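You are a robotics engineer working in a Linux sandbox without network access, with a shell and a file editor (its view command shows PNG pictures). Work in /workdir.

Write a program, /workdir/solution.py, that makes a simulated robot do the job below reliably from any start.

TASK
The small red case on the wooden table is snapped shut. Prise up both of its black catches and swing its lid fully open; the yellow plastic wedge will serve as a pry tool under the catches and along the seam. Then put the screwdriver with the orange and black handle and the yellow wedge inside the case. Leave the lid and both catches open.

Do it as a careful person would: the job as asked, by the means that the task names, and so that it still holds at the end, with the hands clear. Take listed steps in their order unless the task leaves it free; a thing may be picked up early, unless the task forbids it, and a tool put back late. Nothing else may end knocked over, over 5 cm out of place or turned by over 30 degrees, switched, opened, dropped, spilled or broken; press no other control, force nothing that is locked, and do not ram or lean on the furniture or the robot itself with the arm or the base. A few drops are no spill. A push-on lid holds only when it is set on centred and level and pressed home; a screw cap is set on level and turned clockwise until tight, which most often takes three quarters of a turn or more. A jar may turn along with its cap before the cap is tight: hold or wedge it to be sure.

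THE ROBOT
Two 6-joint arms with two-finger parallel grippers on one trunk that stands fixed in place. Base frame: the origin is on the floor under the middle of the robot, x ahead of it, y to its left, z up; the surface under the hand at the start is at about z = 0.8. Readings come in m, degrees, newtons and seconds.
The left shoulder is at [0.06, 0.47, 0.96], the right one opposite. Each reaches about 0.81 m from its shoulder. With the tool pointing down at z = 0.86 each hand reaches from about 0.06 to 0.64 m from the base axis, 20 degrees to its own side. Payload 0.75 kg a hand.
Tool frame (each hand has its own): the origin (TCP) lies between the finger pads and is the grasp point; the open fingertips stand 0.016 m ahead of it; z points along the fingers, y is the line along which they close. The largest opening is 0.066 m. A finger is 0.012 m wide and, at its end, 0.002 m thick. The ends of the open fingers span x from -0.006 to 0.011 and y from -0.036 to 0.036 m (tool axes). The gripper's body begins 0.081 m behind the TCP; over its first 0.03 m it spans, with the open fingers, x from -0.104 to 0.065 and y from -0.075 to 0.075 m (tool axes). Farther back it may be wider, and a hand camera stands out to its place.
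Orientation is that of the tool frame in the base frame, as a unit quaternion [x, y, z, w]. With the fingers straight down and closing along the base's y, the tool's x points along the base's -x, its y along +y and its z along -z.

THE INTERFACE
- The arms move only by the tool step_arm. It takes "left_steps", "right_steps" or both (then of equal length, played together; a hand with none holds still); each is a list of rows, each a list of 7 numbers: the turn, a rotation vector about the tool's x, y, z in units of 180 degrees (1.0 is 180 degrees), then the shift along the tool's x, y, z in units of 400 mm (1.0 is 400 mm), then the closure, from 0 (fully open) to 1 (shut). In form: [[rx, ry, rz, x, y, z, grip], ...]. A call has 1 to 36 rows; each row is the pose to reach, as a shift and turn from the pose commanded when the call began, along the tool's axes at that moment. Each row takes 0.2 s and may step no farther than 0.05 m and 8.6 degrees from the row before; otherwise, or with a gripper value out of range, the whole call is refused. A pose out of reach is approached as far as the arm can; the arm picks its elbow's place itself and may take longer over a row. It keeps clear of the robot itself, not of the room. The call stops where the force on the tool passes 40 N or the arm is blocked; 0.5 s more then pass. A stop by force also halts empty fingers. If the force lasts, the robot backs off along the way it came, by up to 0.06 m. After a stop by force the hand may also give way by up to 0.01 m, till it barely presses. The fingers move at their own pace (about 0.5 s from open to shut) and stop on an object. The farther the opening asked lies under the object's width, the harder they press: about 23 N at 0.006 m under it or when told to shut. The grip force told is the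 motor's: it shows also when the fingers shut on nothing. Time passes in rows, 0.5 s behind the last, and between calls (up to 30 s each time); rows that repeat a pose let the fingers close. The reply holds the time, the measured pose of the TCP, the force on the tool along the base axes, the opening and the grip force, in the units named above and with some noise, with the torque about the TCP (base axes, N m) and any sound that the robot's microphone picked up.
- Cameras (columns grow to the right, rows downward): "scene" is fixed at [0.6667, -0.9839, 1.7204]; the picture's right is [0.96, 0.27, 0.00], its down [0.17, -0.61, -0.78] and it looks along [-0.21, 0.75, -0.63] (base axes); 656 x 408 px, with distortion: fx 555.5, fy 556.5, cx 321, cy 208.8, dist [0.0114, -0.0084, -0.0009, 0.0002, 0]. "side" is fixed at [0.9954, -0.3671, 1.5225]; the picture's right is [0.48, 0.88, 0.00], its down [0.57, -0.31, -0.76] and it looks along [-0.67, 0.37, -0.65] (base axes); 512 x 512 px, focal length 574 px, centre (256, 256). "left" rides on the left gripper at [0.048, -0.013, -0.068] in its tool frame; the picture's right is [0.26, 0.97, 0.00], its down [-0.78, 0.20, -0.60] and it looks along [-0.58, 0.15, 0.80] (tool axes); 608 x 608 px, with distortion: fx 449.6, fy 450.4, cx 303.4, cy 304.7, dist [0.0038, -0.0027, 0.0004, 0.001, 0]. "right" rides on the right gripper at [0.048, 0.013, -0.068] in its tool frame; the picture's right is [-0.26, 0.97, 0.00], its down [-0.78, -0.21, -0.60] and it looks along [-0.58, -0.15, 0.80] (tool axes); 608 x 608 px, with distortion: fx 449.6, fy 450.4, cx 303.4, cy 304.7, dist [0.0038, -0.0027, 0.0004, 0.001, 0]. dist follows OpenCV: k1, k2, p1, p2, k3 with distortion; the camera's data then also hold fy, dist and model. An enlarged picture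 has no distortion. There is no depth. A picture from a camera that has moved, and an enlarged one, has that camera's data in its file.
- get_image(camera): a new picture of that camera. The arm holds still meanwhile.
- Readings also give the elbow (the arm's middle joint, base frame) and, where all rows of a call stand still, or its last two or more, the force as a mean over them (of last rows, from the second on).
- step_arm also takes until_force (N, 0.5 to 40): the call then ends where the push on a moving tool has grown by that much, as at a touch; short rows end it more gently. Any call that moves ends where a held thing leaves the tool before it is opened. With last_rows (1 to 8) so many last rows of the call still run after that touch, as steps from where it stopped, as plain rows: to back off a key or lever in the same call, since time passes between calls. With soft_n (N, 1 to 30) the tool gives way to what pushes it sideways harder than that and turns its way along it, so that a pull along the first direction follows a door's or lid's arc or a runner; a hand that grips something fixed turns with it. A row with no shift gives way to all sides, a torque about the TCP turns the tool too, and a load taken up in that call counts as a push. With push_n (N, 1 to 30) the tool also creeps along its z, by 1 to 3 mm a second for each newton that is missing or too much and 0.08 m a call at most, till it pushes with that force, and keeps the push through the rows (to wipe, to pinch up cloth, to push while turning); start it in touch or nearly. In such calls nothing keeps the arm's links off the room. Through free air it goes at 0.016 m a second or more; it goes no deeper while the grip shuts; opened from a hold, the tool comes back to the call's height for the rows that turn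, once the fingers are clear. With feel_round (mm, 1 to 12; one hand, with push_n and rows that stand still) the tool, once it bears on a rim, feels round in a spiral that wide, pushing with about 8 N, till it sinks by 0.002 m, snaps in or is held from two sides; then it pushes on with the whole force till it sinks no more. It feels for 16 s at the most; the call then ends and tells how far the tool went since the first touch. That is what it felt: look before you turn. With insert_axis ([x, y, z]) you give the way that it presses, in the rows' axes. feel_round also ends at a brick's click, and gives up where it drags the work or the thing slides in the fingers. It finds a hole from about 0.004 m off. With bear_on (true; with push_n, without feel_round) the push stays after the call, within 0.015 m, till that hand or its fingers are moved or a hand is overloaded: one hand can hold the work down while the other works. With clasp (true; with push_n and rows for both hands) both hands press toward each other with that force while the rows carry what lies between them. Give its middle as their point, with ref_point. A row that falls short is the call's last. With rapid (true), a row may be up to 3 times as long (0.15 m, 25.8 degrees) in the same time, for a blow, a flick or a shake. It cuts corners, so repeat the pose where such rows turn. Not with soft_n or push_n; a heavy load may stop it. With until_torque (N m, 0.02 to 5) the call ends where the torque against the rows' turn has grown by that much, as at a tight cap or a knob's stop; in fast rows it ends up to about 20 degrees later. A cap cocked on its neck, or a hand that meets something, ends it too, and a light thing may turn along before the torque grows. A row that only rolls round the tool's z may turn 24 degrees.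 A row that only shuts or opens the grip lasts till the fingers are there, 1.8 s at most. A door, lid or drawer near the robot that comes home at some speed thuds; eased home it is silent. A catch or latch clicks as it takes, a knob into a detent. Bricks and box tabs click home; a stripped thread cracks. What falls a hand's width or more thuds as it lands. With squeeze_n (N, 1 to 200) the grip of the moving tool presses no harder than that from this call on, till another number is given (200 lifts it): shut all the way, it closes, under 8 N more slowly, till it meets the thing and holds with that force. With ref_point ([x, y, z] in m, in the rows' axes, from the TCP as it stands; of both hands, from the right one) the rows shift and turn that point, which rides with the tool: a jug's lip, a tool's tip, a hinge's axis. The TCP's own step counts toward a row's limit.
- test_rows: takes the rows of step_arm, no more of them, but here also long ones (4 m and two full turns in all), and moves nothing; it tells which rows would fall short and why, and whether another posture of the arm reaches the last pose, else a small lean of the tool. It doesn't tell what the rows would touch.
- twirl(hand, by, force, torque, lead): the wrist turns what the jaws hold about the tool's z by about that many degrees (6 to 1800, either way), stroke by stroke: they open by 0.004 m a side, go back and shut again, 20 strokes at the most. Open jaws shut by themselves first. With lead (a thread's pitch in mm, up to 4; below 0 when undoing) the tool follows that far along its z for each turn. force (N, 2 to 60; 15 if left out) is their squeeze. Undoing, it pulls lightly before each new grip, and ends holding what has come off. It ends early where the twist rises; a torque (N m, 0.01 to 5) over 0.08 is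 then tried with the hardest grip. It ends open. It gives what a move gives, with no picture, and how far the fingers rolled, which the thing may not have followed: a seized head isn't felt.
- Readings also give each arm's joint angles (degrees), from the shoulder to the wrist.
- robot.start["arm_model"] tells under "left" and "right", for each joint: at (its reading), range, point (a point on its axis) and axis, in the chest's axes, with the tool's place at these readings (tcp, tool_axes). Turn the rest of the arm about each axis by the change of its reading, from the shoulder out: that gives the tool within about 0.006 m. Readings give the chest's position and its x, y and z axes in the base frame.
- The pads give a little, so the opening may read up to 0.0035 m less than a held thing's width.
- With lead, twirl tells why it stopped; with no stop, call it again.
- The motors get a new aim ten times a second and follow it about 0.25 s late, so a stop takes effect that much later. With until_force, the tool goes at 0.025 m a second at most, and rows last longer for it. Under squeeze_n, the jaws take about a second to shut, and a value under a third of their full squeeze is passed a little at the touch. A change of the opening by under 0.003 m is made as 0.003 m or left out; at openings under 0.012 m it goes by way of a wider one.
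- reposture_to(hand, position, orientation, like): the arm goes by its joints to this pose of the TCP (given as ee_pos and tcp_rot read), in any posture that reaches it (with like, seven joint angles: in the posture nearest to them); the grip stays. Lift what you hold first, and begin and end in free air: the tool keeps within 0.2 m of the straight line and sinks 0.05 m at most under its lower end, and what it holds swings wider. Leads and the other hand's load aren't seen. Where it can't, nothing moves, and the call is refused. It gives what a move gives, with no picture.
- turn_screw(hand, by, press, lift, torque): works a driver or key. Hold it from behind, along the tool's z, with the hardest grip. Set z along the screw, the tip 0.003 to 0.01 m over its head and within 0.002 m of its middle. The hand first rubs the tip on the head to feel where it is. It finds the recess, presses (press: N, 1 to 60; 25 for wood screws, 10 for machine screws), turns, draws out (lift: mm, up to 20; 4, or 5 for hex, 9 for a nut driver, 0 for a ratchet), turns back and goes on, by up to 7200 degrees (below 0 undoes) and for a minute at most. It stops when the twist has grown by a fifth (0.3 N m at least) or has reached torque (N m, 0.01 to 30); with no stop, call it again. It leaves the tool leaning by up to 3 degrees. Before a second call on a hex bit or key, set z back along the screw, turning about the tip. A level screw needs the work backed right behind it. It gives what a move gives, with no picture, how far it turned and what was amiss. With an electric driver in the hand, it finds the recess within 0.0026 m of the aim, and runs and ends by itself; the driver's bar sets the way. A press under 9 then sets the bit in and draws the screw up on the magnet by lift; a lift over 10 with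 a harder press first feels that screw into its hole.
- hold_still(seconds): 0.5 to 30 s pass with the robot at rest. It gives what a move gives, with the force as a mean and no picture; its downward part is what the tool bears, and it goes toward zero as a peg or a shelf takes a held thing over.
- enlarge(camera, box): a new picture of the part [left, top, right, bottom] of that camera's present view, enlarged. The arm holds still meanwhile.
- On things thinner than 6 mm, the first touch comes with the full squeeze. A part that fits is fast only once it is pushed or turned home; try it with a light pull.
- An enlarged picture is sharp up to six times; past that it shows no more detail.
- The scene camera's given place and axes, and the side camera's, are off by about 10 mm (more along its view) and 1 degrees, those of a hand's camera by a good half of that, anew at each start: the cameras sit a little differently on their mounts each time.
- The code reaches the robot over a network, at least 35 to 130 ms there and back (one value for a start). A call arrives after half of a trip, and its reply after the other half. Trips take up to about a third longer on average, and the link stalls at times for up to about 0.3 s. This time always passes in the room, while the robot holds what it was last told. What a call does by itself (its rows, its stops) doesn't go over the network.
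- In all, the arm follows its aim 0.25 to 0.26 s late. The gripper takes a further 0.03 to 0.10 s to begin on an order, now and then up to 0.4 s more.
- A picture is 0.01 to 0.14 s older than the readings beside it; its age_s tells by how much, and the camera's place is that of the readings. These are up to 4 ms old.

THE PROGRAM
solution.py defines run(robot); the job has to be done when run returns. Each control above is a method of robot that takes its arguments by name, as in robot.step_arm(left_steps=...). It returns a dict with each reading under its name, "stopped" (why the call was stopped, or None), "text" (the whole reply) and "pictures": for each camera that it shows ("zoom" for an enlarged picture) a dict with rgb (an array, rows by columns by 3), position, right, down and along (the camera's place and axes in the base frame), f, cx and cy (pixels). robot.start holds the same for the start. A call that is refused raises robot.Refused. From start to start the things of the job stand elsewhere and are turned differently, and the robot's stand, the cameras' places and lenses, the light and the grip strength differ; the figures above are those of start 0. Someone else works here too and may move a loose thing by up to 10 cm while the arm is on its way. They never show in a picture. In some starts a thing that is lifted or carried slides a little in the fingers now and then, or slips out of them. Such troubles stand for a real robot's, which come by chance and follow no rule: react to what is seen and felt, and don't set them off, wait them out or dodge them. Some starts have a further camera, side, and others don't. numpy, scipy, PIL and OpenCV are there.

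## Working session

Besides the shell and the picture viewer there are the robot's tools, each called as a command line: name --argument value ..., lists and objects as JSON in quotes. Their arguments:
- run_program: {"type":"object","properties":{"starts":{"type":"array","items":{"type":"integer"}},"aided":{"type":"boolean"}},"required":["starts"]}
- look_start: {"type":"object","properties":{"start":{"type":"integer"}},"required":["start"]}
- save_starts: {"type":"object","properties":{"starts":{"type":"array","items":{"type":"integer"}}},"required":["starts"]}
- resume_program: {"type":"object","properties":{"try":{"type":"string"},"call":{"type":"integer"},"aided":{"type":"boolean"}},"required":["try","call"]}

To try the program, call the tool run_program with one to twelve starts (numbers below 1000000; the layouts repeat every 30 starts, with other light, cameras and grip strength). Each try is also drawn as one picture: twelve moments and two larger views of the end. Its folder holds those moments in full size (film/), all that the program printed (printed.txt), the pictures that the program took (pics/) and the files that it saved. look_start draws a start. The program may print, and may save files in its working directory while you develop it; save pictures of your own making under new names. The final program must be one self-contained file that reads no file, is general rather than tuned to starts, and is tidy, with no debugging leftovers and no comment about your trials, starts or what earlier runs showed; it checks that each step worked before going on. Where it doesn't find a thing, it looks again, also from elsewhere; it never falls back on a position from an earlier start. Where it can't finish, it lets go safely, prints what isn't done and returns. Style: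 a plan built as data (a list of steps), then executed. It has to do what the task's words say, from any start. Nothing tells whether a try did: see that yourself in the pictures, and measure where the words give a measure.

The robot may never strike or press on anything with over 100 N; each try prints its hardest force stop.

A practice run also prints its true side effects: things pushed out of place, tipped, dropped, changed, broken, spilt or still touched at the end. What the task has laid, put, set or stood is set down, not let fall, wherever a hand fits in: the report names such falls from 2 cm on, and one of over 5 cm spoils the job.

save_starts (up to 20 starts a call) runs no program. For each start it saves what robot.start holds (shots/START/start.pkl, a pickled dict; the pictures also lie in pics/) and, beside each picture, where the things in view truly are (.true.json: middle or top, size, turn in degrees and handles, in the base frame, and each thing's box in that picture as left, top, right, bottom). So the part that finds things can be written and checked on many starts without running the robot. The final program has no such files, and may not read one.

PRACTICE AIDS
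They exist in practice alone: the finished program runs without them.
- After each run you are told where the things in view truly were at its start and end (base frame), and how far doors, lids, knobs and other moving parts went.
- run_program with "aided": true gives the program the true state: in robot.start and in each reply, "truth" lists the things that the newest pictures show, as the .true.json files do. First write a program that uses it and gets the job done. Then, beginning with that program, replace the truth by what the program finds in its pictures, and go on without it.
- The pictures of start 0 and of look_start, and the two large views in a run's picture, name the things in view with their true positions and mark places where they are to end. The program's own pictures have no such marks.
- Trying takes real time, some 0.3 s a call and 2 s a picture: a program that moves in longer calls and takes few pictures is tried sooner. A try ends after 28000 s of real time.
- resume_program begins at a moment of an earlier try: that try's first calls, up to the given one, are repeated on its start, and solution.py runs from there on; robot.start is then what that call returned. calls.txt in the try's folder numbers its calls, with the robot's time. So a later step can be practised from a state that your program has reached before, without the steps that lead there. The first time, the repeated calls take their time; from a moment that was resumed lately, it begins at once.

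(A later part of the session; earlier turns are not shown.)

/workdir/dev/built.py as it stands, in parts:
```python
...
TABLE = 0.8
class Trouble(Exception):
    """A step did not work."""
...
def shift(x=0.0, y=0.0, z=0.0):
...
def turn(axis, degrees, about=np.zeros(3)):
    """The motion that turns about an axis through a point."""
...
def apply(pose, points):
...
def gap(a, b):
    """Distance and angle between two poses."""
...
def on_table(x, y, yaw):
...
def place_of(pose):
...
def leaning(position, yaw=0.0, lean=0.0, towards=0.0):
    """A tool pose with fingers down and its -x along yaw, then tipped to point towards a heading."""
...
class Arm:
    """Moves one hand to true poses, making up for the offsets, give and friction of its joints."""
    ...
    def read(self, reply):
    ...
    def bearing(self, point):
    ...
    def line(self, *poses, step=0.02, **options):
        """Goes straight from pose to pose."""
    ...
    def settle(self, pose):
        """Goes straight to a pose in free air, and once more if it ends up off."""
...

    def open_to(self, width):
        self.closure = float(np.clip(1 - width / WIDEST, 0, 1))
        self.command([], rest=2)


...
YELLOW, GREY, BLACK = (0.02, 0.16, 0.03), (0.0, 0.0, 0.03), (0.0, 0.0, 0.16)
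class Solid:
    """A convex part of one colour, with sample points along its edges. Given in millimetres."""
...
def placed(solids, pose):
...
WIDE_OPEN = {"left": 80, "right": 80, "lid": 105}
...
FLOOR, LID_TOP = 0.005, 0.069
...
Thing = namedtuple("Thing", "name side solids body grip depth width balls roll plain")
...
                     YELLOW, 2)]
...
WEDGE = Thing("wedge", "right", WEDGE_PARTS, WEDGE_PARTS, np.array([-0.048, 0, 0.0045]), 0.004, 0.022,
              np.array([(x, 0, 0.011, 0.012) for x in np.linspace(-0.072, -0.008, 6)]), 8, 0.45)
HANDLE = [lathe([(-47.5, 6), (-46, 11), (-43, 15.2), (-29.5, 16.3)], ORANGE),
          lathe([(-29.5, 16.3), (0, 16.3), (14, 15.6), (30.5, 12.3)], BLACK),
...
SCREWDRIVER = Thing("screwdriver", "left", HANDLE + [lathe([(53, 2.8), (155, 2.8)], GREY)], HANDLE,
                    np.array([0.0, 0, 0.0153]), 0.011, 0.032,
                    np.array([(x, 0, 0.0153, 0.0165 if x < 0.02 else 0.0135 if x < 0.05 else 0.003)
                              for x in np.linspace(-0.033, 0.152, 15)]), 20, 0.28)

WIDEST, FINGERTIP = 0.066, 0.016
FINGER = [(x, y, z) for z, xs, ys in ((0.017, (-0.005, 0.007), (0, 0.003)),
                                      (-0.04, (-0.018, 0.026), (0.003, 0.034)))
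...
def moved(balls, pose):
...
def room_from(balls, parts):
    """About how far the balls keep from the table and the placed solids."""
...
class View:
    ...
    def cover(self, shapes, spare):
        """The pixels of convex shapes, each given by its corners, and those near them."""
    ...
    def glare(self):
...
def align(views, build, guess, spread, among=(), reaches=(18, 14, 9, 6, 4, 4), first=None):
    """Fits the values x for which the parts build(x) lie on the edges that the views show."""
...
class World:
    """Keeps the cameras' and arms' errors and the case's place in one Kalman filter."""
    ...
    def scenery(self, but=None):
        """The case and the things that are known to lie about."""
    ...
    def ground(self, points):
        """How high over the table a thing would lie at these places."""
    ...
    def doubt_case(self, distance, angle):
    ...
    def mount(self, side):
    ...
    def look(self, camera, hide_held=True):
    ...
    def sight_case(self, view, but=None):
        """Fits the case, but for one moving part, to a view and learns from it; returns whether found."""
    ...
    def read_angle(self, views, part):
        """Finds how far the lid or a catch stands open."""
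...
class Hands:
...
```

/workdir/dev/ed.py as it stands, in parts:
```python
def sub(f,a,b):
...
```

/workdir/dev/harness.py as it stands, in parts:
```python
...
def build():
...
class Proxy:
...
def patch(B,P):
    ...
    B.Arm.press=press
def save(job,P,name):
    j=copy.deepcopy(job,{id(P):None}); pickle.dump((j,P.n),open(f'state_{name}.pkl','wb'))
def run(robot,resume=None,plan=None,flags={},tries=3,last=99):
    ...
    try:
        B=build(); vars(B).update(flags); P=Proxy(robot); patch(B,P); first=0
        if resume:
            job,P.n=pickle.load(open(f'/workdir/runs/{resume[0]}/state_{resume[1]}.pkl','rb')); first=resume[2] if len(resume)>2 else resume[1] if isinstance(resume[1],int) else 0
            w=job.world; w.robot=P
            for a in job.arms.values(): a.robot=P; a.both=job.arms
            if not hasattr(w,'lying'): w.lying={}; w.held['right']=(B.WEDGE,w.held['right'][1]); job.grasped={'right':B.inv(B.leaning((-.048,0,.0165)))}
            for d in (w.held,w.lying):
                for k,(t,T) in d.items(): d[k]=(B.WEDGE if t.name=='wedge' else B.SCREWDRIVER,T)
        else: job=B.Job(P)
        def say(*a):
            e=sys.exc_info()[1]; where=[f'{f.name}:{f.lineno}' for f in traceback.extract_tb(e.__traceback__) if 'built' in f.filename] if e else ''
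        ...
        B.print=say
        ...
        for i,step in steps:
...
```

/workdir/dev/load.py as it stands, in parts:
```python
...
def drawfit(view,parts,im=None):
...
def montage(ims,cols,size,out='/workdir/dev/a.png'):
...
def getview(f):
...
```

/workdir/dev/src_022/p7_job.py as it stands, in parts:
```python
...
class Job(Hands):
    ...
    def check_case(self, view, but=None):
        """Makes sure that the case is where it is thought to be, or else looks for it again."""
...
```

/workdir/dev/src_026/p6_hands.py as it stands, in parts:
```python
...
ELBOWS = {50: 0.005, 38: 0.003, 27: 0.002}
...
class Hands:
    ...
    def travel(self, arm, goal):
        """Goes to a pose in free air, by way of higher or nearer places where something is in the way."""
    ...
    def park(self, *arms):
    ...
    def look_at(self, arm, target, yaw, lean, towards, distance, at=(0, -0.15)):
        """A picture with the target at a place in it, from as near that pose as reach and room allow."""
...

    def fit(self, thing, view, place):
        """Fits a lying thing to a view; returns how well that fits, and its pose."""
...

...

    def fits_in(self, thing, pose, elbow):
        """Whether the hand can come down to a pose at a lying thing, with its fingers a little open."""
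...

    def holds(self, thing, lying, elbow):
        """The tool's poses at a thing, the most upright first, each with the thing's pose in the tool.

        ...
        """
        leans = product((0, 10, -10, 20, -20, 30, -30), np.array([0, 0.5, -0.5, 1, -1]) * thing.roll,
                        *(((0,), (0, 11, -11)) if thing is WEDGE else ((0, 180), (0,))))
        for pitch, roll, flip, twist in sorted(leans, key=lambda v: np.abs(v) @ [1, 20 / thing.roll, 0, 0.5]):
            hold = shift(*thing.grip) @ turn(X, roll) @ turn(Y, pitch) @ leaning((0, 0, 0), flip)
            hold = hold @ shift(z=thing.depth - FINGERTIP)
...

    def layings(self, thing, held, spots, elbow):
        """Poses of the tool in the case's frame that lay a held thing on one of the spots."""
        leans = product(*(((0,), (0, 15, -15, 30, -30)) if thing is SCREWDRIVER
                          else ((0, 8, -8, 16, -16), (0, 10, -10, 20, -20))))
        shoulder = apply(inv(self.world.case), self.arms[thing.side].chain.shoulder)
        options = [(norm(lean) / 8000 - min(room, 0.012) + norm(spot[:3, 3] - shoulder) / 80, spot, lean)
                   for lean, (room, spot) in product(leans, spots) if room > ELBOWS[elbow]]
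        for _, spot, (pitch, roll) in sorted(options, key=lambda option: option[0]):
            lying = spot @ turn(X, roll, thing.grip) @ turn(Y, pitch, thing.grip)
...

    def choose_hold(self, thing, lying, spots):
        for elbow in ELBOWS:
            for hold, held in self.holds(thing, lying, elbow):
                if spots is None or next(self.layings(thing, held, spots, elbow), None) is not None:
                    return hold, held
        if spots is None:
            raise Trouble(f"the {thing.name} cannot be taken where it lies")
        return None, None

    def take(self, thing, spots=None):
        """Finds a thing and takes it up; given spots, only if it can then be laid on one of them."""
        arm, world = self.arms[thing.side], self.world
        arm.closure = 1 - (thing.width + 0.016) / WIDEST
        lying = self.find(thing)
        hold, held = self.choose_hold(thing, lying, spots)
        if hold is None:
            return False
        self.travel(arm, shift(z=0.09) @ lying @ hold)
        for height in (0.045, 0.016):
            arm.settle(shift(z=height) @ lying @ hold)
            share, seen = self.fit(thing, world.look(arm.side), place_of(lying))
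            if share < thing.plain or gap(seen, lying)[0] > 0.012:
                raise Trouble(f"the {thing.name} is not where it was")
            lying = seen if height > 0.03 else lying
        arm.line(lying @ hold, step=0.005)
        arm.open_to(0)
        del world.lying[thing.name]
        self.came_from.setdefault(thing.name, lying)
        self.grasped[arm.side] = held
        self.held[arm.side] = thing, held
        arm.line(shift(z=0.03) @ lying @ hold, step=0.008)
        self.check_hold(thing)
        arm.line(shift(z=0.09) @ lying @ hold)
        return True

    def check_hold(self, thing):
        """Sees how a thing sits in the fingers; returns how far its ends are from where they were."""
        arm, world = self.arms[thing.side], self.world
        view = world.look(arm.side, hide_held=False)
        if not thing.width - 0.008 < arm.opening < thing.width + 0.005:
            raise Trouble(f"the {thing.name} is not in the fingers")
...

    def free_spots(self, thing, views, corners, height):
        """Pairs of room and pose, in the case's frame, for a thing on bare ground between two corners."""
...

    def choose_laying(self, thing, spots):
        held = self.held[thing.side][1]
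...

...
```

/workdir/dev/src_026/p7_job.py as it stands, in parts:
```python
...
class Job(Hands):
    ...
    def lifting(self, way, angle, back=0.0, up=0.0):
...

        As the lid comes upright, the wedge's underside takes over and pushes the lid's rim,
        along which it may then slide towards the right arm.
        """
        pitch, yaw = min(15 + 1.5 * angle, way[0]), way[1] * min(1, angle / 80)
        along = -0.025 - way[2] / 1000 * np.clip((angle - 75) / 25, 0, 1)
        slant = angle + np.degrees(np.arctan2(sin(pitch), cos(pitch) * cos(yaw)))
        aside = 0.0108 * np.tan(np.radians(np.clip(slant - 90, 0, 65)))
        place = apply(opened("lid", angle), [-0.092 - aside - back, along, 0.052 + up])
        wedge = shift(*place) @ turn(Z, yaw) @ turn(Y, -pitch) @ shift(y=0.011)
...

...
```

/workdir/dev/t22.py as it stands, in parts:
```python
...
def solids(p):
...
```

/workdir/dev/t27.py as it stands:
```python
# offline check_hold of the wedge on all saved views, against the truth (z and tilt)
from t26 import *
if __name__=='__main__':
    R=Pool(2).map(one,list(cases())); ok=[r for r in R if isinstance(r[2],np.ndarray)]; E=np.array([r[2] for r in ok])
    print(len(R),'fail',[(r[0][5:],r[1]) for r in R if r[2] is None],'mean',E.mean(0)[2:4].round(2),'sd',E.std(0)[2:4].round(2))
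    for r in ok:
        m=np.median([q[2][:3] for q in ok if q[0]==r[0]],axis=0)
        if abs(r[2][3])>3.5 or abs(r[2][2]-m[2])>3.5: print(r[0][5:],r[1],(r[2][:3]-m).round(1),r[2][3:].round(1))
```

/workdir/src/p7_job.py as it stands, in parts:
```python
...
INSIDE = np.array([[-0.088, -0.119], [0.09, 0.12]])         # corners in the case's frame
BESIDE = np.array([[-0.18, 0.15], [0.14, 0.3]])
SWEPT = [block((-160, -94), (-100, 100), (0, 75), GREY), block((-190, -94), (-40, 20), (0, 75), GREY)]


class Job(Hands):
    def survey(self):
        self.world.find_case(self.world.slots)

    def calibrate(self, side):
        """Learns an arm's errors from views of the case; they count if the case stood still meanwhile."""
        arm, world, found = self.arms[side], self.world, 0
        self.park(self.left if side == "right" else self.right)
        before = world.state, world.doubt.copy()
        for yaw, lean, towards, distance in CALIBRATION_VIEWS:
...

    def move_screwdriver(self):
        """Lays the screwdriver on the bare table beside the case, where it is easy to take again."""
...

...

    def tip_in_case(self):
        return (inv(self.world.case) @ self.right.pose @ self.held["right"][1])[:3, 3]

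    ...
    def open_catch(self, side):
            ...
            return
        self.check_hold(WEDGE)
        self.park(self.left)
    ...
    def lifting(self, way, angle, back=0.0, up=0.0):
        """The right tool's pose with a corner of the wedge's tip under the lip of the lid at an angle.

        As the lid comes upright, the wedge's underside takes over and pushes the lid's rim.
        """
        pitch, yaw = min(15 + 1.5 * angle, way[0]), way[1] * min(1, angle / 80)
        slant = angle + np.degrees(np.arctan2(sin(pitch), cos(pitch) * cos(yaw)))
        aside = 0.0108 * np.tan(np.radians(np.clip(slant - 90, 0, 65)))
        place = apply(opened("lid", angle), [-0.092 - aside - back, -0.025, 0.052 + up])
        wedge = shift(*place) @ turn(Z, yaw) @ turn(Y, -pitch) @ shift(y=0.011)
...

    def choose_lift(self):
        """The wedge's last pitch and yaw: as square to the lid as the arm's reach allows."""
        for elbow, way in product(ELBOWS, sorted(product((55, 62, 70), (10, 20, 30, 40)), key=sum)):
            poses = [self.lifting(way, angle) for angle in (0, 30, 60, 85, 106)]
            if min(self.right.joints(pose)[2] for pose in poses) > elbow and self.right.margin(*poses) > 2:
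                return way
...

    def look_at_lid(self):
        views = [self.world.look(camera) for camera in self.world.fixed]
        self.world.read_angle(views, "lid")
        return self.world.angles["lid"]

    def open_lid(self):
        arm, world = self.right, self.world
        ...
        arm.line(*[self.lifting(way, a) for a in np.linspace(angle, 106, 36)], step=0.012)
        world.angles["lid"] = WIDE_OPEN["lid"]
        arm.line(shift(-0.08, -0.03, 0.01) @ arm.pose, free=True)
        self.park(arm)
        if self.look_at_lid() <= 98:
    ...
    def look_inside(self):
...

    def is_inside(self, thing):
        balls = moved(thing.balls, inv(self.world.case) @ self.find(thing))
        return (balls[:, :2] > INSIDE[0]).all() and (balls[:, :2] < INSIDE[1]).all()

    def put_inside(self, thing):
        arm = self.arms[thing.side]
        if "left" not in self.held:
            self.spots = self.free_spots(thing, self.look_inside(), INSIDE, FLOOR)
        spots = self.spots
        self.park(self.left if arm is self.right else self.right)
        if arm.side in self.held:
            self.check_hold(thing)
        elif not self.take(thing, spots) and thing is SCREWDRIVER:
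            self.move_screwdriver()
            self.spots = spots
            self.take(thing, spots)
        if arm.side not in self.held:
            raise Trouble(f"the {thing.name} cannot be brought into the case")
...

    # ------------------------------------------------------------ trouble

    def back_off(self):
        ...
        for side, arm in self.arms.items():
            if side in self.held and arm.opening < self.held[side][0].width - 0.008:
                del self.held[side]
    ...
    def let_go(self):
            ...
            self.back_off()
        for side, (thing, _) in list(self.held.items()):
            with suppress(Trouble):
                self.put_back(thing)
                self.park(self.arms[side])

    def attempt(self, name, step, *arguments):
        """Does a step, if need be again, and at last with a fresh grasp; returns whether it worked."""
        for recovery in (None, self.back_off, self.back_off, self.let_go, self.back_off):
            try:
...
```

```bash
cd /workdir && python - <<'EOF'
import sys; sys.path.insert(0,'dev')
from ed import sub
sub('p7','''        As the lid comes upright, the wedge's underside takes over and pushes the lid's rim.
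        """
        pitch, yaw = min(15 + 1.5 * angle, way[0]), way[1] * min(1, angle / 80)
''','''        As the lid comes upright, the wedge's underside takes over and pushes the lid's rim,
        along which it may then slide towards the right arm.
        """
        pitch, yaw = min(15 + 1.5 * angle, way[0]), way[1] * min(1, angle / 80)
        along = -0.025 - way[2] * np.clip((angle - 75) / 25, 0, 1)
''')
sub('p7','''[-0.092 - aside - back, -0.025, 0.052 + up])''','''[-0.092 - aside - back, along, 0.052 + up])''')
sub('p7','''        """The wedge's last pitch and yaw: as square to the lid as the arm's reach allows."""
        for elbow, way in product(ELBOWS, sorted(product((55, 62, 70), (10, 20, 30, 40)), key=sum)):
            poses = [self.lifting(way, angle) for angle in (0, 30, 60, 85, 106)]
''','''        """The wedge's last pitch, yaw and slide: as square to the lid as the arm's reach allows."""
        turns = sorted(product((55, 62, 70), (10, 20, 30, 40)), key=sum)
        for slide, elbow, (pitch, yaw) in product((0, 0.06), ELBOWS, turns):
            way = pitch, yaw, slide
            poses = [self.lifting(way, angle) for angle in (0, 30, 60, 75, 90, 106)]
''')

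# ---- shapes
sub('p3','''WEDGE_PARTS = [Solid([(x, y, z) for x, top in ((0, 2.4), (-80, 14)) for y in (-11, 11) for z in (0, top)],
                     YELLOW, 2)]
WEDGE_BUTT = np.array(list(product([-0.08], (-0.011, 0.011), (0, 0.014))))
WEDGE = Thing("wedge", "right", WEDGE_PARTS, WEDGE_PARTS, np.array([-0.048, 0, 0.0045]), 0.004, 0.022,
              np.array([(x, 0, 0.011, 0.012) for x in np.linspace(-0.072, -0.008, 6)]), 8, 0.45)
''','''TAPER = np.array([(x, y, z) for x, top in ((0, 2.4), (-80, 14)) for y in (-11, 11) for z in (0, top)])
FLAT = [Solid(TAPER, YELLOW, 2)]
EDGEWISE = [Solid(apply(shift(0, 1.2, 11) @ turn(X, 90) @ turn(Y, -4.1), TAPER), YELLOW, 2)]
WEDGE = Thing("wedge", "right", FLAT, FLAT, np.array([-0.048, 0, 0.0045]), 0.004, 0.022,
              np.array([(x, 0, 0.011, 0.012) for x in np.linspace(-0.072, -0.008, 6)]), 8, 0.45)
WEDGE_ON_EDGE = WEDGE._replace(solids=EDGEWISE, body=EDGEWISE, grip=np.array([-0.048, 0, 0.012]), width=0.01)
''')
sub('p3','''
WIDEST, FINGERTIP''','''POSTURES = {"wedge": (WEDGE, WEDGE_ON_EDGE), "screwdriver": (SCREWDRIVER,)}

WIDEST, FINGERTIP''')

# ---- hands
s=open('src/p6_hands.py').read()
a=s.index('    def fit(self, thing, view, place):'); b=s.index('    def fits_in(')
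s=s[:a]+'''    def resting(self, thing, place):
        """The pose of a thing that lies level at x, y and yaw."""
        return shift(z=self.world.ground(apply(on_table(*place), thing.grip))) @ on_table(*place)

    def fit(self, thing, views, pose, askew=False):
        """Fits a lying thing to views, from a first pose on; returns how well that fits, and its pose."""
        def lying(x):
            tilt = turn(Y, x[4], thing.grip) @ turn(X, x[5], thing.grip) if askew else np.eye(4)
            return shift(x[0], x[1], x[3] if askew else 0) @ turn(Z, x[2], apply(pose, thing.grip)) @ pose @ tilt

        for view in views if thing is SCREWDRIVER else ():
            view.clear[view.glare()] = 0
        spread = [0.02, 0.02, 15] + [0.015, 15, 15] * askew
        fit = align(views, lambda x: placed(thing.solids, lying(x)), np.zeros(len(spread)), spread,
                    self.world.scenery(thing.name), (26, 18, 14, 9, 6, 4))
        return fit.share * min(1, fit.found / 25), lying(fit.x)

    def guesses(self, thing):
        """Where a thing may be: where it last lay, or what the fixed cameras and then the hand's show."""
        arm, world = self.arms[thing.side], self.world
        if thing.name in world.lying:
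            yield place_of(world.lying.pop(thing.name)[1])
        yield self.spot(thing, [world.look(camera) for camera in world.fixed])
        for x, y in ((0.35, 0.22), (0.55, 0.22), (0.3, 0.0), (0.5, 0.0), (0.35, 0.42), (0.55, 0.42)):
            target = np.array([x, y * np.sign(arm.chain.shoulder[1]), TABLE])
            view = self.look_at(arm, target, arm.bearing(target) + 160, 25, arm.bearing(target), 0.36)
            yield view and self.spot(thing, [view])

    def inspect(self, thing, place):
        """Looks from close by at a place, along its yaw; returns the best fit's share, posture and pose."""
        arm, views, fits = self.arms[thing.side], [], [(0, thing, None)]
        middle = np.vstack([solid.corners for solid in thing.body]).mean(axis=0)
        for least in (90, -90):
            target, yaw = apply(self.resting(thing, place), middle), least + (place[2] - least) % 180
            view = self.look_at(arm, target, yaw, 5, arm.bearing(target), 0.26)
            if view is None:
                continue
            views.append(view)
            tried, place = [place], self.spot(thing, [view])
            if place is not None:
                tried += [place, np.r_[apply(on_table(*place), 2 * middle)[:2], place[2] + 180]]
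            for posture, guess in product(POSTURES[thing.name], tried):
                share, pose = self.fit(posture, [view], self.resting(thing, guess))
                fits.append((share, posture, pose))
            if place is None or max(fit[0] for fit in fits) > 0.6:
                break
        return max(fits, key=lambda fit: fit[0])

    def find(self, thing):
        """Finds how and where a thing lies; a find counts once it has been seen from close by."""
        for place in self.guesses(thing):
            if place is not None:
                share, posture, pose = self.inspect(thing, place)
                if share > 0.6:
                    self.world.lying[thing.name] = posture, pose
                    return posture, pose
        raise Trouble(f"the {thing.name} is not to be found")

'''+s[b:]
open('src/p6_hands.py','w').write(s)
sub('p6','''        leans = product((0, 10, -10, 20, -20, 30, -30), np.array([0, 0.5, -0.5, 1, -1]) * thing.roll,
                        *(((0,), (0, 11, -11)) if thing is WEDGE else ((0, 180), (0,))))
        for pitch, roll, flip, twist in sorted(leans, key=lambda v: np.abs(v) @ [1, 20 / thing.roll, 0, 0.5]):
''','''        leans = product((0, 10, -10, 20, -20, 30, -30), np.array([0, 0.5, -0.5, 1, -1]) * thing.roll,
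                        (0, 180), (0, 11, -11) if thing is WEDGE else (0,))
        for pitch, roll, flip, twist in sorted(leans, key=lambda v: np.abs(v) @ [1, 20 / thing.roll, 0, 0.5]):
''')
sub('p6','''        """Poses of the tool in the case's frame that lay a held thing on one of the spots."""
        leans = product(*(((0,), (0, 15, -15, 30, -30)) if thing is SCREWDRIVER
                          else ((0, 8, -8, 16, -16), (0, 10, -10, 20, -20))))
''','''        """Poses of the tool in the case's frame that lay a held thing on one of the spots.

        A wedge on its edge is leant over so far that it comes to lie flat.
        """
        leans = product(*(((0,), (0, 15, -15, 30, -30)) if thing is SCREWDRIVER else
                          ((0, 8, -8, 16, -16), (0, 10, -10, 20, -20) if thing is WEDGE else (35, -35))))
''')
s=open('src/p6_hands.py').read()
a=s.index('    def choose_hold('); b=s.index('    def free_spots(')
s=s[:a]+'''    def choose_hold(self, thing, lying, spots):
        for elbow in ELBOWS:
            for hold, held in self.holds(thing, lying, elbow):
                if spots is None:
                    if thing is WEDGE and gap(held, turn(Y, 180))[1] < 6:
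                        return hold, held
                elif next(self.layings(thing, held, spots, elbow), None) is not None:
                    return hold, held
        return None, None

    def take(self, thing, spots=None):
        """Finds a thing and takes it up, if that can be done upright or so as to lay it on one of the spots."""
        arm, world = self.arms[thing.side], self.world
        thing, lying = self.find(thing)
        hold, held = self.choose_hold(thing, lying, spots)
        if hold is None:
            return False
        arm.closure = 1 - (thing.width + 0.016) / WIDEST
        self.travel(arm, shift(z=0.09) @ lying @ hold)
        for height in (0.045, 0.016):
            arm.settle(shift(z=height) @ lying @ hold)
            share, seen = self.fit(thing, [world.look(arm.side)], lying)
            if share < thing.plain or gap(seen, lying)[0] > 0.012:
                raise Trouble(f"the {thing.name} is not where it was")
            lying = seen if height > 0.03 else lying
        arm.line(lying @ hold, step=0.005)
        arm.open_to(0)
        if not arm.grips(thing):
            raise Trouble(f"the fingers did not close on the {thing.name}")
        self.came_from.setdefault(thing.name, self.resting(thing, place_of(lying)))
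        self.grasped[arm.side] = held
        self.held[arm.side] = world.lying.pop(thing.name)[0], held
        arm.line(shift(z=0.03) @ lying @ hold, step=0.008)
        try:
            self.check_hold(arm)
        except Trouble:
            if arm.grips(thing):
                self.release(arm, lying @ hold)
            raise
        arm.line(shift(z=0.09) @ lying @ hold)
        return True

    def check_hold(self, arm):
        """Sees how a thing sits in the fingers; returns how far its ends are from where they were."""
        world, (thing, before) = self.world, self.held[arm.side]
        view = world.look(arm.side, hide_held=False)
        if not arm.grips(thing):
            raise Trouble(f"the {thing.name} is not in the fingers")
        tool = view.pose @ inv(world.mount(arm.side))
        if thing is SCREWDRIVER:
            view.clear[view.glare()] = 0
        else:
            butt = [corner for corner in thing.solids[0].corners if corner[0] < -0.07]
            view.colour[view.glare() & view.cover([apply(tool @ before, butt)], 20)] = YELLOW

        def slid(x):
            return self.grasped[arm.side] @ shift(*x[:3]) @ turn(Y, x[3], thing.grip) @ turn(Z, x[4], thing.grip)

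        fit = align([view], lambda x: placed(thing.body, tool @ slid(x)), np.zeros(5),
                    [0.008, 0.001, 0.003 if thing is not SCREWDRIVER else 0.0015, 12, 1], world.scenery(),
                    (40, 30, 24, 16, 9, 6, 4))
        if fit.share < thing.plain:
            raise Trouble(f"the {thing.name} sits badly in the fingers")
        self.held[arm.side] = thing, slid(fit.x)
        ends = thing.balls[[0, -1], :3]
        return norm(apply(slid(fit.x), ends) - apply(before, ends), axis=1).max()

'''+s[b:]
a=s.index('    def choose_laying(')
s=s[:a]+'''    def choose_laying(self, arm, spots):
        thing, held = self.held[arm.side]
        for elbow in ELBOWS:
            for pose in self.layings(thing, held, spots, elbow):
                return pose
        raise Trouble(f"there is no place for the {thing.name}")

    def lay(self, arm, spots):
        """Lays the held thing on the best of the spots that the hand gets to."""
        for _ in range(3):
            pose = self.choose_laying(arm, spots)
            self.travel(arm, shift(z=0.07) @ self.world.case @ pose)
            self.world.check_case()
            if self.check_hold(arm) < 0.006:
                break
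        self.release(arm, self.world.case @ pose)

    def release(self, arm, pose):
        """Comes down to a pose where the held thing bears on the ground, and lets go."""
        arm.settle(shift(z=0.015) @ pose)
        arm.line(shift(z=-0.002) @ pose, step=0.005)
        thing, held = self.held.pop(arm.side)
        self.world.lying[thing.name] = thing, arm.pose @ held
        arm.open_to(thing.width + 0.012)
        arm.line(shift(z=0.025) @ arm.pose, step=0.008)
        arm.line(shift(z=0.06) @ arm.pose, free=True)

    def put_back(self, arm):
        """Lays the held thing where it came from, however it sits in the fingers."""
        thing = self.held[arm.side][0]
        spot = inv(self.world.case) @ self.came_from[thing.name]
        spots = [(0.01, spot @ turn(Z, yaw, thing.grip)) for yaw in (0, 15, -15, 180)]
        pose = self.world.case @ self.choose_laying(arm, spots)
        self.travel(arm, shift(z=0.07) @ pose)
        self.release(arm, pose)
'''
open('src/p6_hands.py','w').write(s)
sub('p2','''    def open_to(self, width):''','''    def grips(self, thing):
        return 0.6 * thing.width < self.opening < thing.width + 0.005

    def open_to(self, width):''')

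# ---- job
sub('p7','''BESIDE = np.array([[-0.18, 0.15], [0.14, 0.3]])
''','''BESIDE = {"left": np.array([[-0.18, 0.15], [0.14, 0.3]]), "right": np.array([[-0.17, -0.24], [0.04, -0.14]])}
''')
sub('p7','''class Job(Hands):
''','''class Job(Hands):
    """The steps of the job. Each checks its own outcome, and can be done again after a Trouble."""

    def __init__(self, robot):
        super().__init__(robot)
        self.inside = []                                    # free spots in the case
        self.aside = {}                                     # hand that is setting a thing aside: free spots

''')
s=open('src/p7_job.py').read()
a=s.index('    def move_screwdriver('); b=s.index('    def tip_in_case(')
s=s[:a]+'''    def set_aside(self, thing):
        """Lays a thing on the bare table beside the case, where it is easy to take; returns whether it could."""
        arm, corners = self.arms[thing.side], BESIDE[thing.side]
        if arm.side not in self.held:
            targets = apply(self.world.case, [(x, 0.2 * np.sign(corners[0, 1]), 0) for x in (-0.08, 0.04)])
            views = [self.look_at(arm, target, 180, 25, 0, 0.34, (0, -0.3)) for target in targets]
            self.aside[arm.side] = self.free_spots(thing, [view for view in views if view], corners, 0)
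        possible = arm.side in self.held or self.take(thing, self.aside[arm.side])
        if possible:
            self.lay(arm, self.aside[arm.side])
            self.came_from[thing.name] = self.resting(thing, place_of(self.world.lying[thing.name][1]))
        del self.aside[arm.side]
        return possible

    def have(self, thing, spots=None):
        """Has a thing in hand, upright or fit for the spots, if need be after setting it aside."""
        if thing.side not in self.aside and (thing.side in self.held or self.take(thing, spots)):
            return True
        return self.set_aside(thing) and self.take(thing, spots)

    def clear_way(self):
        """Moves the screwdriver if it lies where the catches or the wedge will go."""
        def in_the_way():
            balls = moved(SCREWDRIVER.balls, shift(z=0.02) @ self.find(SCREWDRIVER)[1])
            return room_from(balls, placed(SWEPT, self.world.case)) < 0.002

        if "left" in self.aside or in_the_way():
            if not self.set_aside(SCREWDRIVER) or in_the_way():
                raise Trouble("the screwdriver is in the way of the catches")
        self.park(self.left)

    def have_wedge(self):
        if not self.have(WEDGE):
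            raise Trouble("the wedge cannot be taken where it lies")

'''+s[b:]
s=s.replace('self.check_hold(WEDGE)','self.check_hold(arm)')
a=s.index('    def is_inside('); b=s.index('    # ------------------------------------------------------------ trouble')
s=s[:a]+'''    def is_inside(self, thing):
        balls = moved(thing.balls, inv(self.world.case) @ self.find(thing)[1])
        return (balls[:, :2] > INSIDE[0]).all() and (balls[:, :2] < INSIDE[1]).all()

    def put_inside(self, thing):
        arm = self.arms[thing.side]
        if "left" not in self.held:
            self.inside = self.free_spots(thing, self.look_inside(), INSIDE, FLOOR)
        self.park(self.left if arm is self.right else self.right)
        if self.have(thing, self.inside):
            self.check_hold(arm)
            self.lay(arm, self.inside)
        if not self.is_inside(thing):
            raise Trouble(f"the {thing.name} is not inside")
        self.park(arm)

'''+s[b:]
open('src/p7_job.py','w').write(s)
sub('p7','''            if side in self.held and arm.opening < self.held[side][0].width - 0.008:''','''            if side in self.held and not arm.grips(self.held[side][0]):''')
sub('p7','''        for side, (thing, _) in list(self.held.items()):
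            with suppress(Trouble):
                self.put_back(thing)
                self.park(self.arms[side])
''','''        for arm in [self.arms[side] for side in self.held]:
            with suppress(Trouble):
                self.put_back(arm)
                self.park(arm)
''')
sub('p7','''        for recovery in (None, self.back_off, self.back_off, self.let_go, self.back_off):''','''        for recovery in [None] + [self.back_off, self.back_off, self.let_go] * 2 + [self.back_off] * 2:''')
sub('p7','''        views = [self.world.look(camera) for camera in self.world.fixed]
        self.world.read_angle(views, "lid")
''','''        views = [self.world.look(camera) for camera in self.world.fixed]
        for view in views:
            self.world.sight_case(view)
        self.world.read_angle(views, "lid")
''')
sub('p7','''        world.angles["lid"] = WIDE_OPEN["lid"]
''','''        world.angles["lid"] = WIDE_OPEN["lid"]
        world.doubt_case(0.01, 2)
''')
sub('p7','''        """Does a step, if need be again, and at last with a fresh grasp; returns whether it worked."""''','''        """Does a step, if need be again and now and then with a fresh grasp; returns whether it worked."""''')
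EOF
python - <<'EOF'
import sys; sys.path.insert(0,'/workdir/dev')
from load import *
print(EDGEWISE[0].corners*1000, gap(inv(leaning((0,0,0))),turn(Y,180)))
EOF
```

```text
[[  0.      1.2     0.   ]
 [ -0.172  -1.194   0.   ]
 [  0.      1.2    22.   ]
 [ -0.172  -1.194  22.   ]
 [-79.795   6.92    0.   ]
 [-80.796  -7.044   0.   ]
 [-79.795   6.92   22.   ]
 [-80.796  -7.044  22.   ]] (np.float64(0.0), np.float64(1.4033418597069752e-14))
```

```bash
cd /workdir && cat > dev/t35.py <<'EOF'
# offline: fits of lying things on saved close views
from load import *
import types
def job(v):
    d=v.d; J=Hands.__new__(Hands); w=World.__new__(World); w.state=d['state']; w.angles=d['angles']; w.lying={}; J.world=w; return J
if __name__=='__main__':
  ims=[]
  for f in ('runs/026_start97/views/137_right.pkl','runs/026_start97/views/139_right.pkl','runs/026_start92/views/046_right.pkl'):
    v=getview(f); J=job(v); print(v.d['truth']['tile wedge']); thing=WEDGE
    middle=np.vstack([s.corners for s in thing.body]).mean(0)
    place=J.spot(thing,[v]); print(place)
    if place is None: continue
    R=[]
    for posture,g in product(POSTURES['wedge'],[place,np.r_[apply(on_table(*place),2*middle)[:2],place[2]+180]]):
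        sh,pose=J.fit(posture,[v],J.resting(thing,g)); print(posture.width,round(sh,2),place_of(pose),apply(pose,middle)); R.append((sh,posture,pose))
    sh,p,pose=max(R,key=lambda r:r[0]); ims.append(drawfit(v,placed(p.solids,pose)))
  montage(ims,3,500)
EOF
python dev/t35.py
```

```text
{'name': 'tile wedge', 'centre': [0.422, -0.455, 0.811], 'size': [0.08, 0.022, 0.014], 'yaw': 76.0, 'tilt': 90, 'foot_top_z': [0.8, 0.822]}
[  0.402  -0.491 252.   ]
0.022 0.43 [   0.406   -0.494 -105.833] [ 0.417 -0.455  0.804]
0.022 0.42 [ 0.425 -0.416 77.813] [ 0.417 -0.455  0.804]
0.01 0.98 [   0.4     -0.492 -108.628] [ 0.412 -0.455  0.804]
0.01 0.49 [ 0.429 -0.417 64.166] [ 0.412 -0.453  0.804]
{'name': 'tile wedge', 'centre': [0.422, -0.455, 0.811], 'size': [0.08, 0.022, 0.014], 'yaw': 76.0, 'tilt': 90, 'foot_top_z': [0.8, 0.822]}
[  0.405  -0.485 252.   ]
0.022 0.41 [   0.401   -0.485 -115.688] [ 0.418 -0.449  0.804]
0.022 0.46 [ 0.432 -0.414 64.262] [ 0.415 -0.45   0.804]
0.01 1.0 [   0.402   -0.492 -108.292] [ 0.415 -0.454  0.804]
0.01 0.41 [ 0.425 -0.41  76.612] [ 0.416 -0.449  0.804]
{'name': 'tile wedge', 'centre': [0.576, -0.19, 0.807], 'size': [0.08, 0.022, 0.014], 'yaw': 63.0, 'tilt': 0, 'foot_top_z': [0.8, 0.814]}
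[ 0.6   -0.149 60.   ]
0.022 0.71 [ 0.598 -0.15  62.636] [ 0.58  -0.186  0.804]
0.022 1.0 [   0.562   -0.222 -116.788] [ 0.58  -0.186  0.804]
0.01 0.45 [ 0.606 -0.153 57.553] [ 0.584 -0.187  0.804]
0.01 0.32 [   0.554   -0.214 -127.127] [ 0.578 -0.182  0.804]
```

View /workdir/dev/a.png

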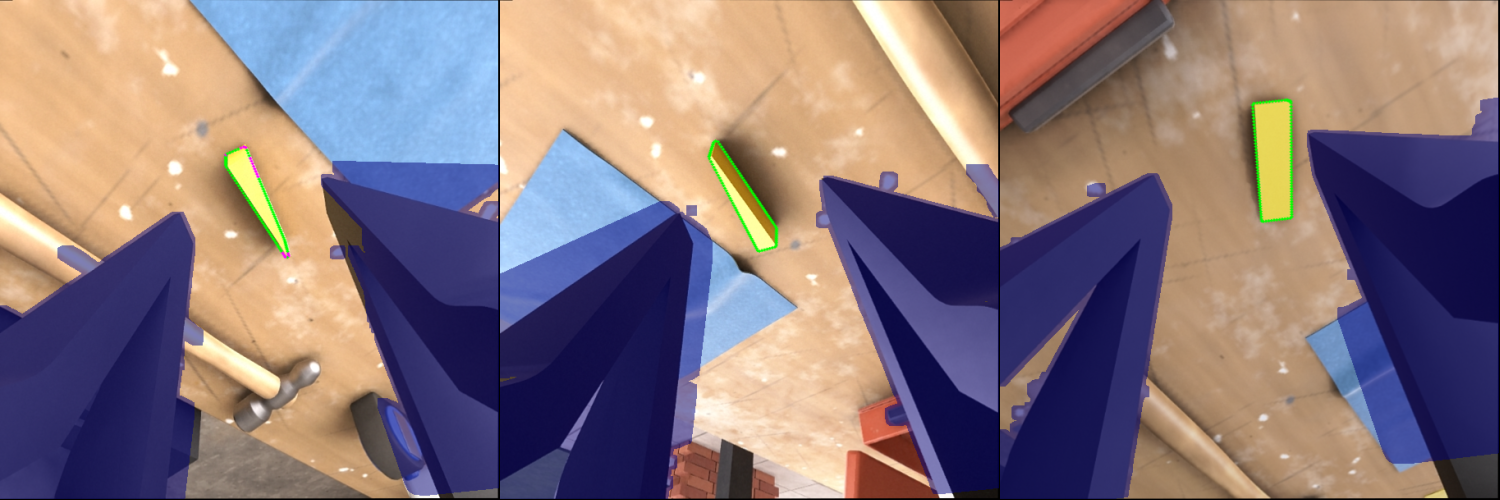

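```bash
cd /workdir && python - <<'EOF'
s=open('dev/harness.py').read()
s=s.replace("def save(job,P,name):","""def inject(B,P,job):
    rng=np.random.default_rng(); left=[B.DROPS[1]]; of=B.Arm.follow
    def follow(self,path,*a,**k):
        if self.side in job.held and k.get('free') and len(path)>=4 and left[0] and rng.random()<B.DROPS[0]*(2.5 if self.side=='left' else 1):
            left[0]-=1; of(self,path[:rng.integers(1,len(path))]); print('** DROP',self.side,'at',self.pose[:3,3],'call',P.n)
            self.open_to(.066); self.open_to(0); raise B.Trouble('test drop')
        return of(self,path,*a,**k)
    B.Arm.follow=follow
def save(job,P,name):""")
s=s.replace("        def say(*a):","""        if flags.get('DROPS'): inject(B,P,job)
        if flags.get('SLIDE'):
            ocl=B.Job.choose_lift; B.Job.choose_lift=lambda self:ocl(self)[:2]+(.06,)
        def say(*a):""")
s=s.replace("        B=build(); vars(B).update(flags); P=Proxy(robot); patch(B,P); first=0","""        B=build(); vars(B).update(flags); P=Proxy(robot); patch(B,P); first=0
        if flags.get('NOSIDE'): P.start=dict(P.start,pictures={k:v for k,v in P.start['pictures'].items() if k!='side'})""")
s=s.replace("d[k]=(B.WEDGE if t.name=='wedge' else B.SCREWDRIVER,T)","d[k]=(B.SCREWDRIVER if t.name!='wedge' else B.WEDGE if t.width>.02 else B.WEDGE_ON_EDGE,T)")
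s=s.replace("for a in job.arms.values(): a.robot=P; a.both=job.arms","for a in job.arms.values(): a.robot=P; a.both=job.arms\n            if not hasattr(job,'aside'): job.aside={}")
open('dev/harness.py','w').write(s)
EOF
cat > solution.py <<'EOF'
import sys; sys.path.insert(0,'/workdir/dev')
import harness
def run(robot): harness.run(robot,flags=dict(DROPS=(.13,4),SLIDE=1,NOSIDE=1))
EOF
sed -i 's/Hands.check_hold(J,WEDGE if .*else arm)/Hands.check_hold(J,arm)/; s/arm=types.SimpleNamespace(side=.right.,/arm=types.SimpleNamespace(grips=lambda t:True,side="right",/' dev/t26.py; python dev/t27.py
```

```text
178 fail [] mean [-0.03 -0.05] sd [1.45 0.69]
024_start69 102 [-0.3  1.5  4.3] [-0.1 28. ]
024_start69 123 [0.1 3.3 5.5] [-2.2 19. ]
026_start108 59 [ 0.1 -0.7 -3.8] [1. 0.]
026_start108 120 [-1.   1.2  3.6] [-2.2 16. ]
```

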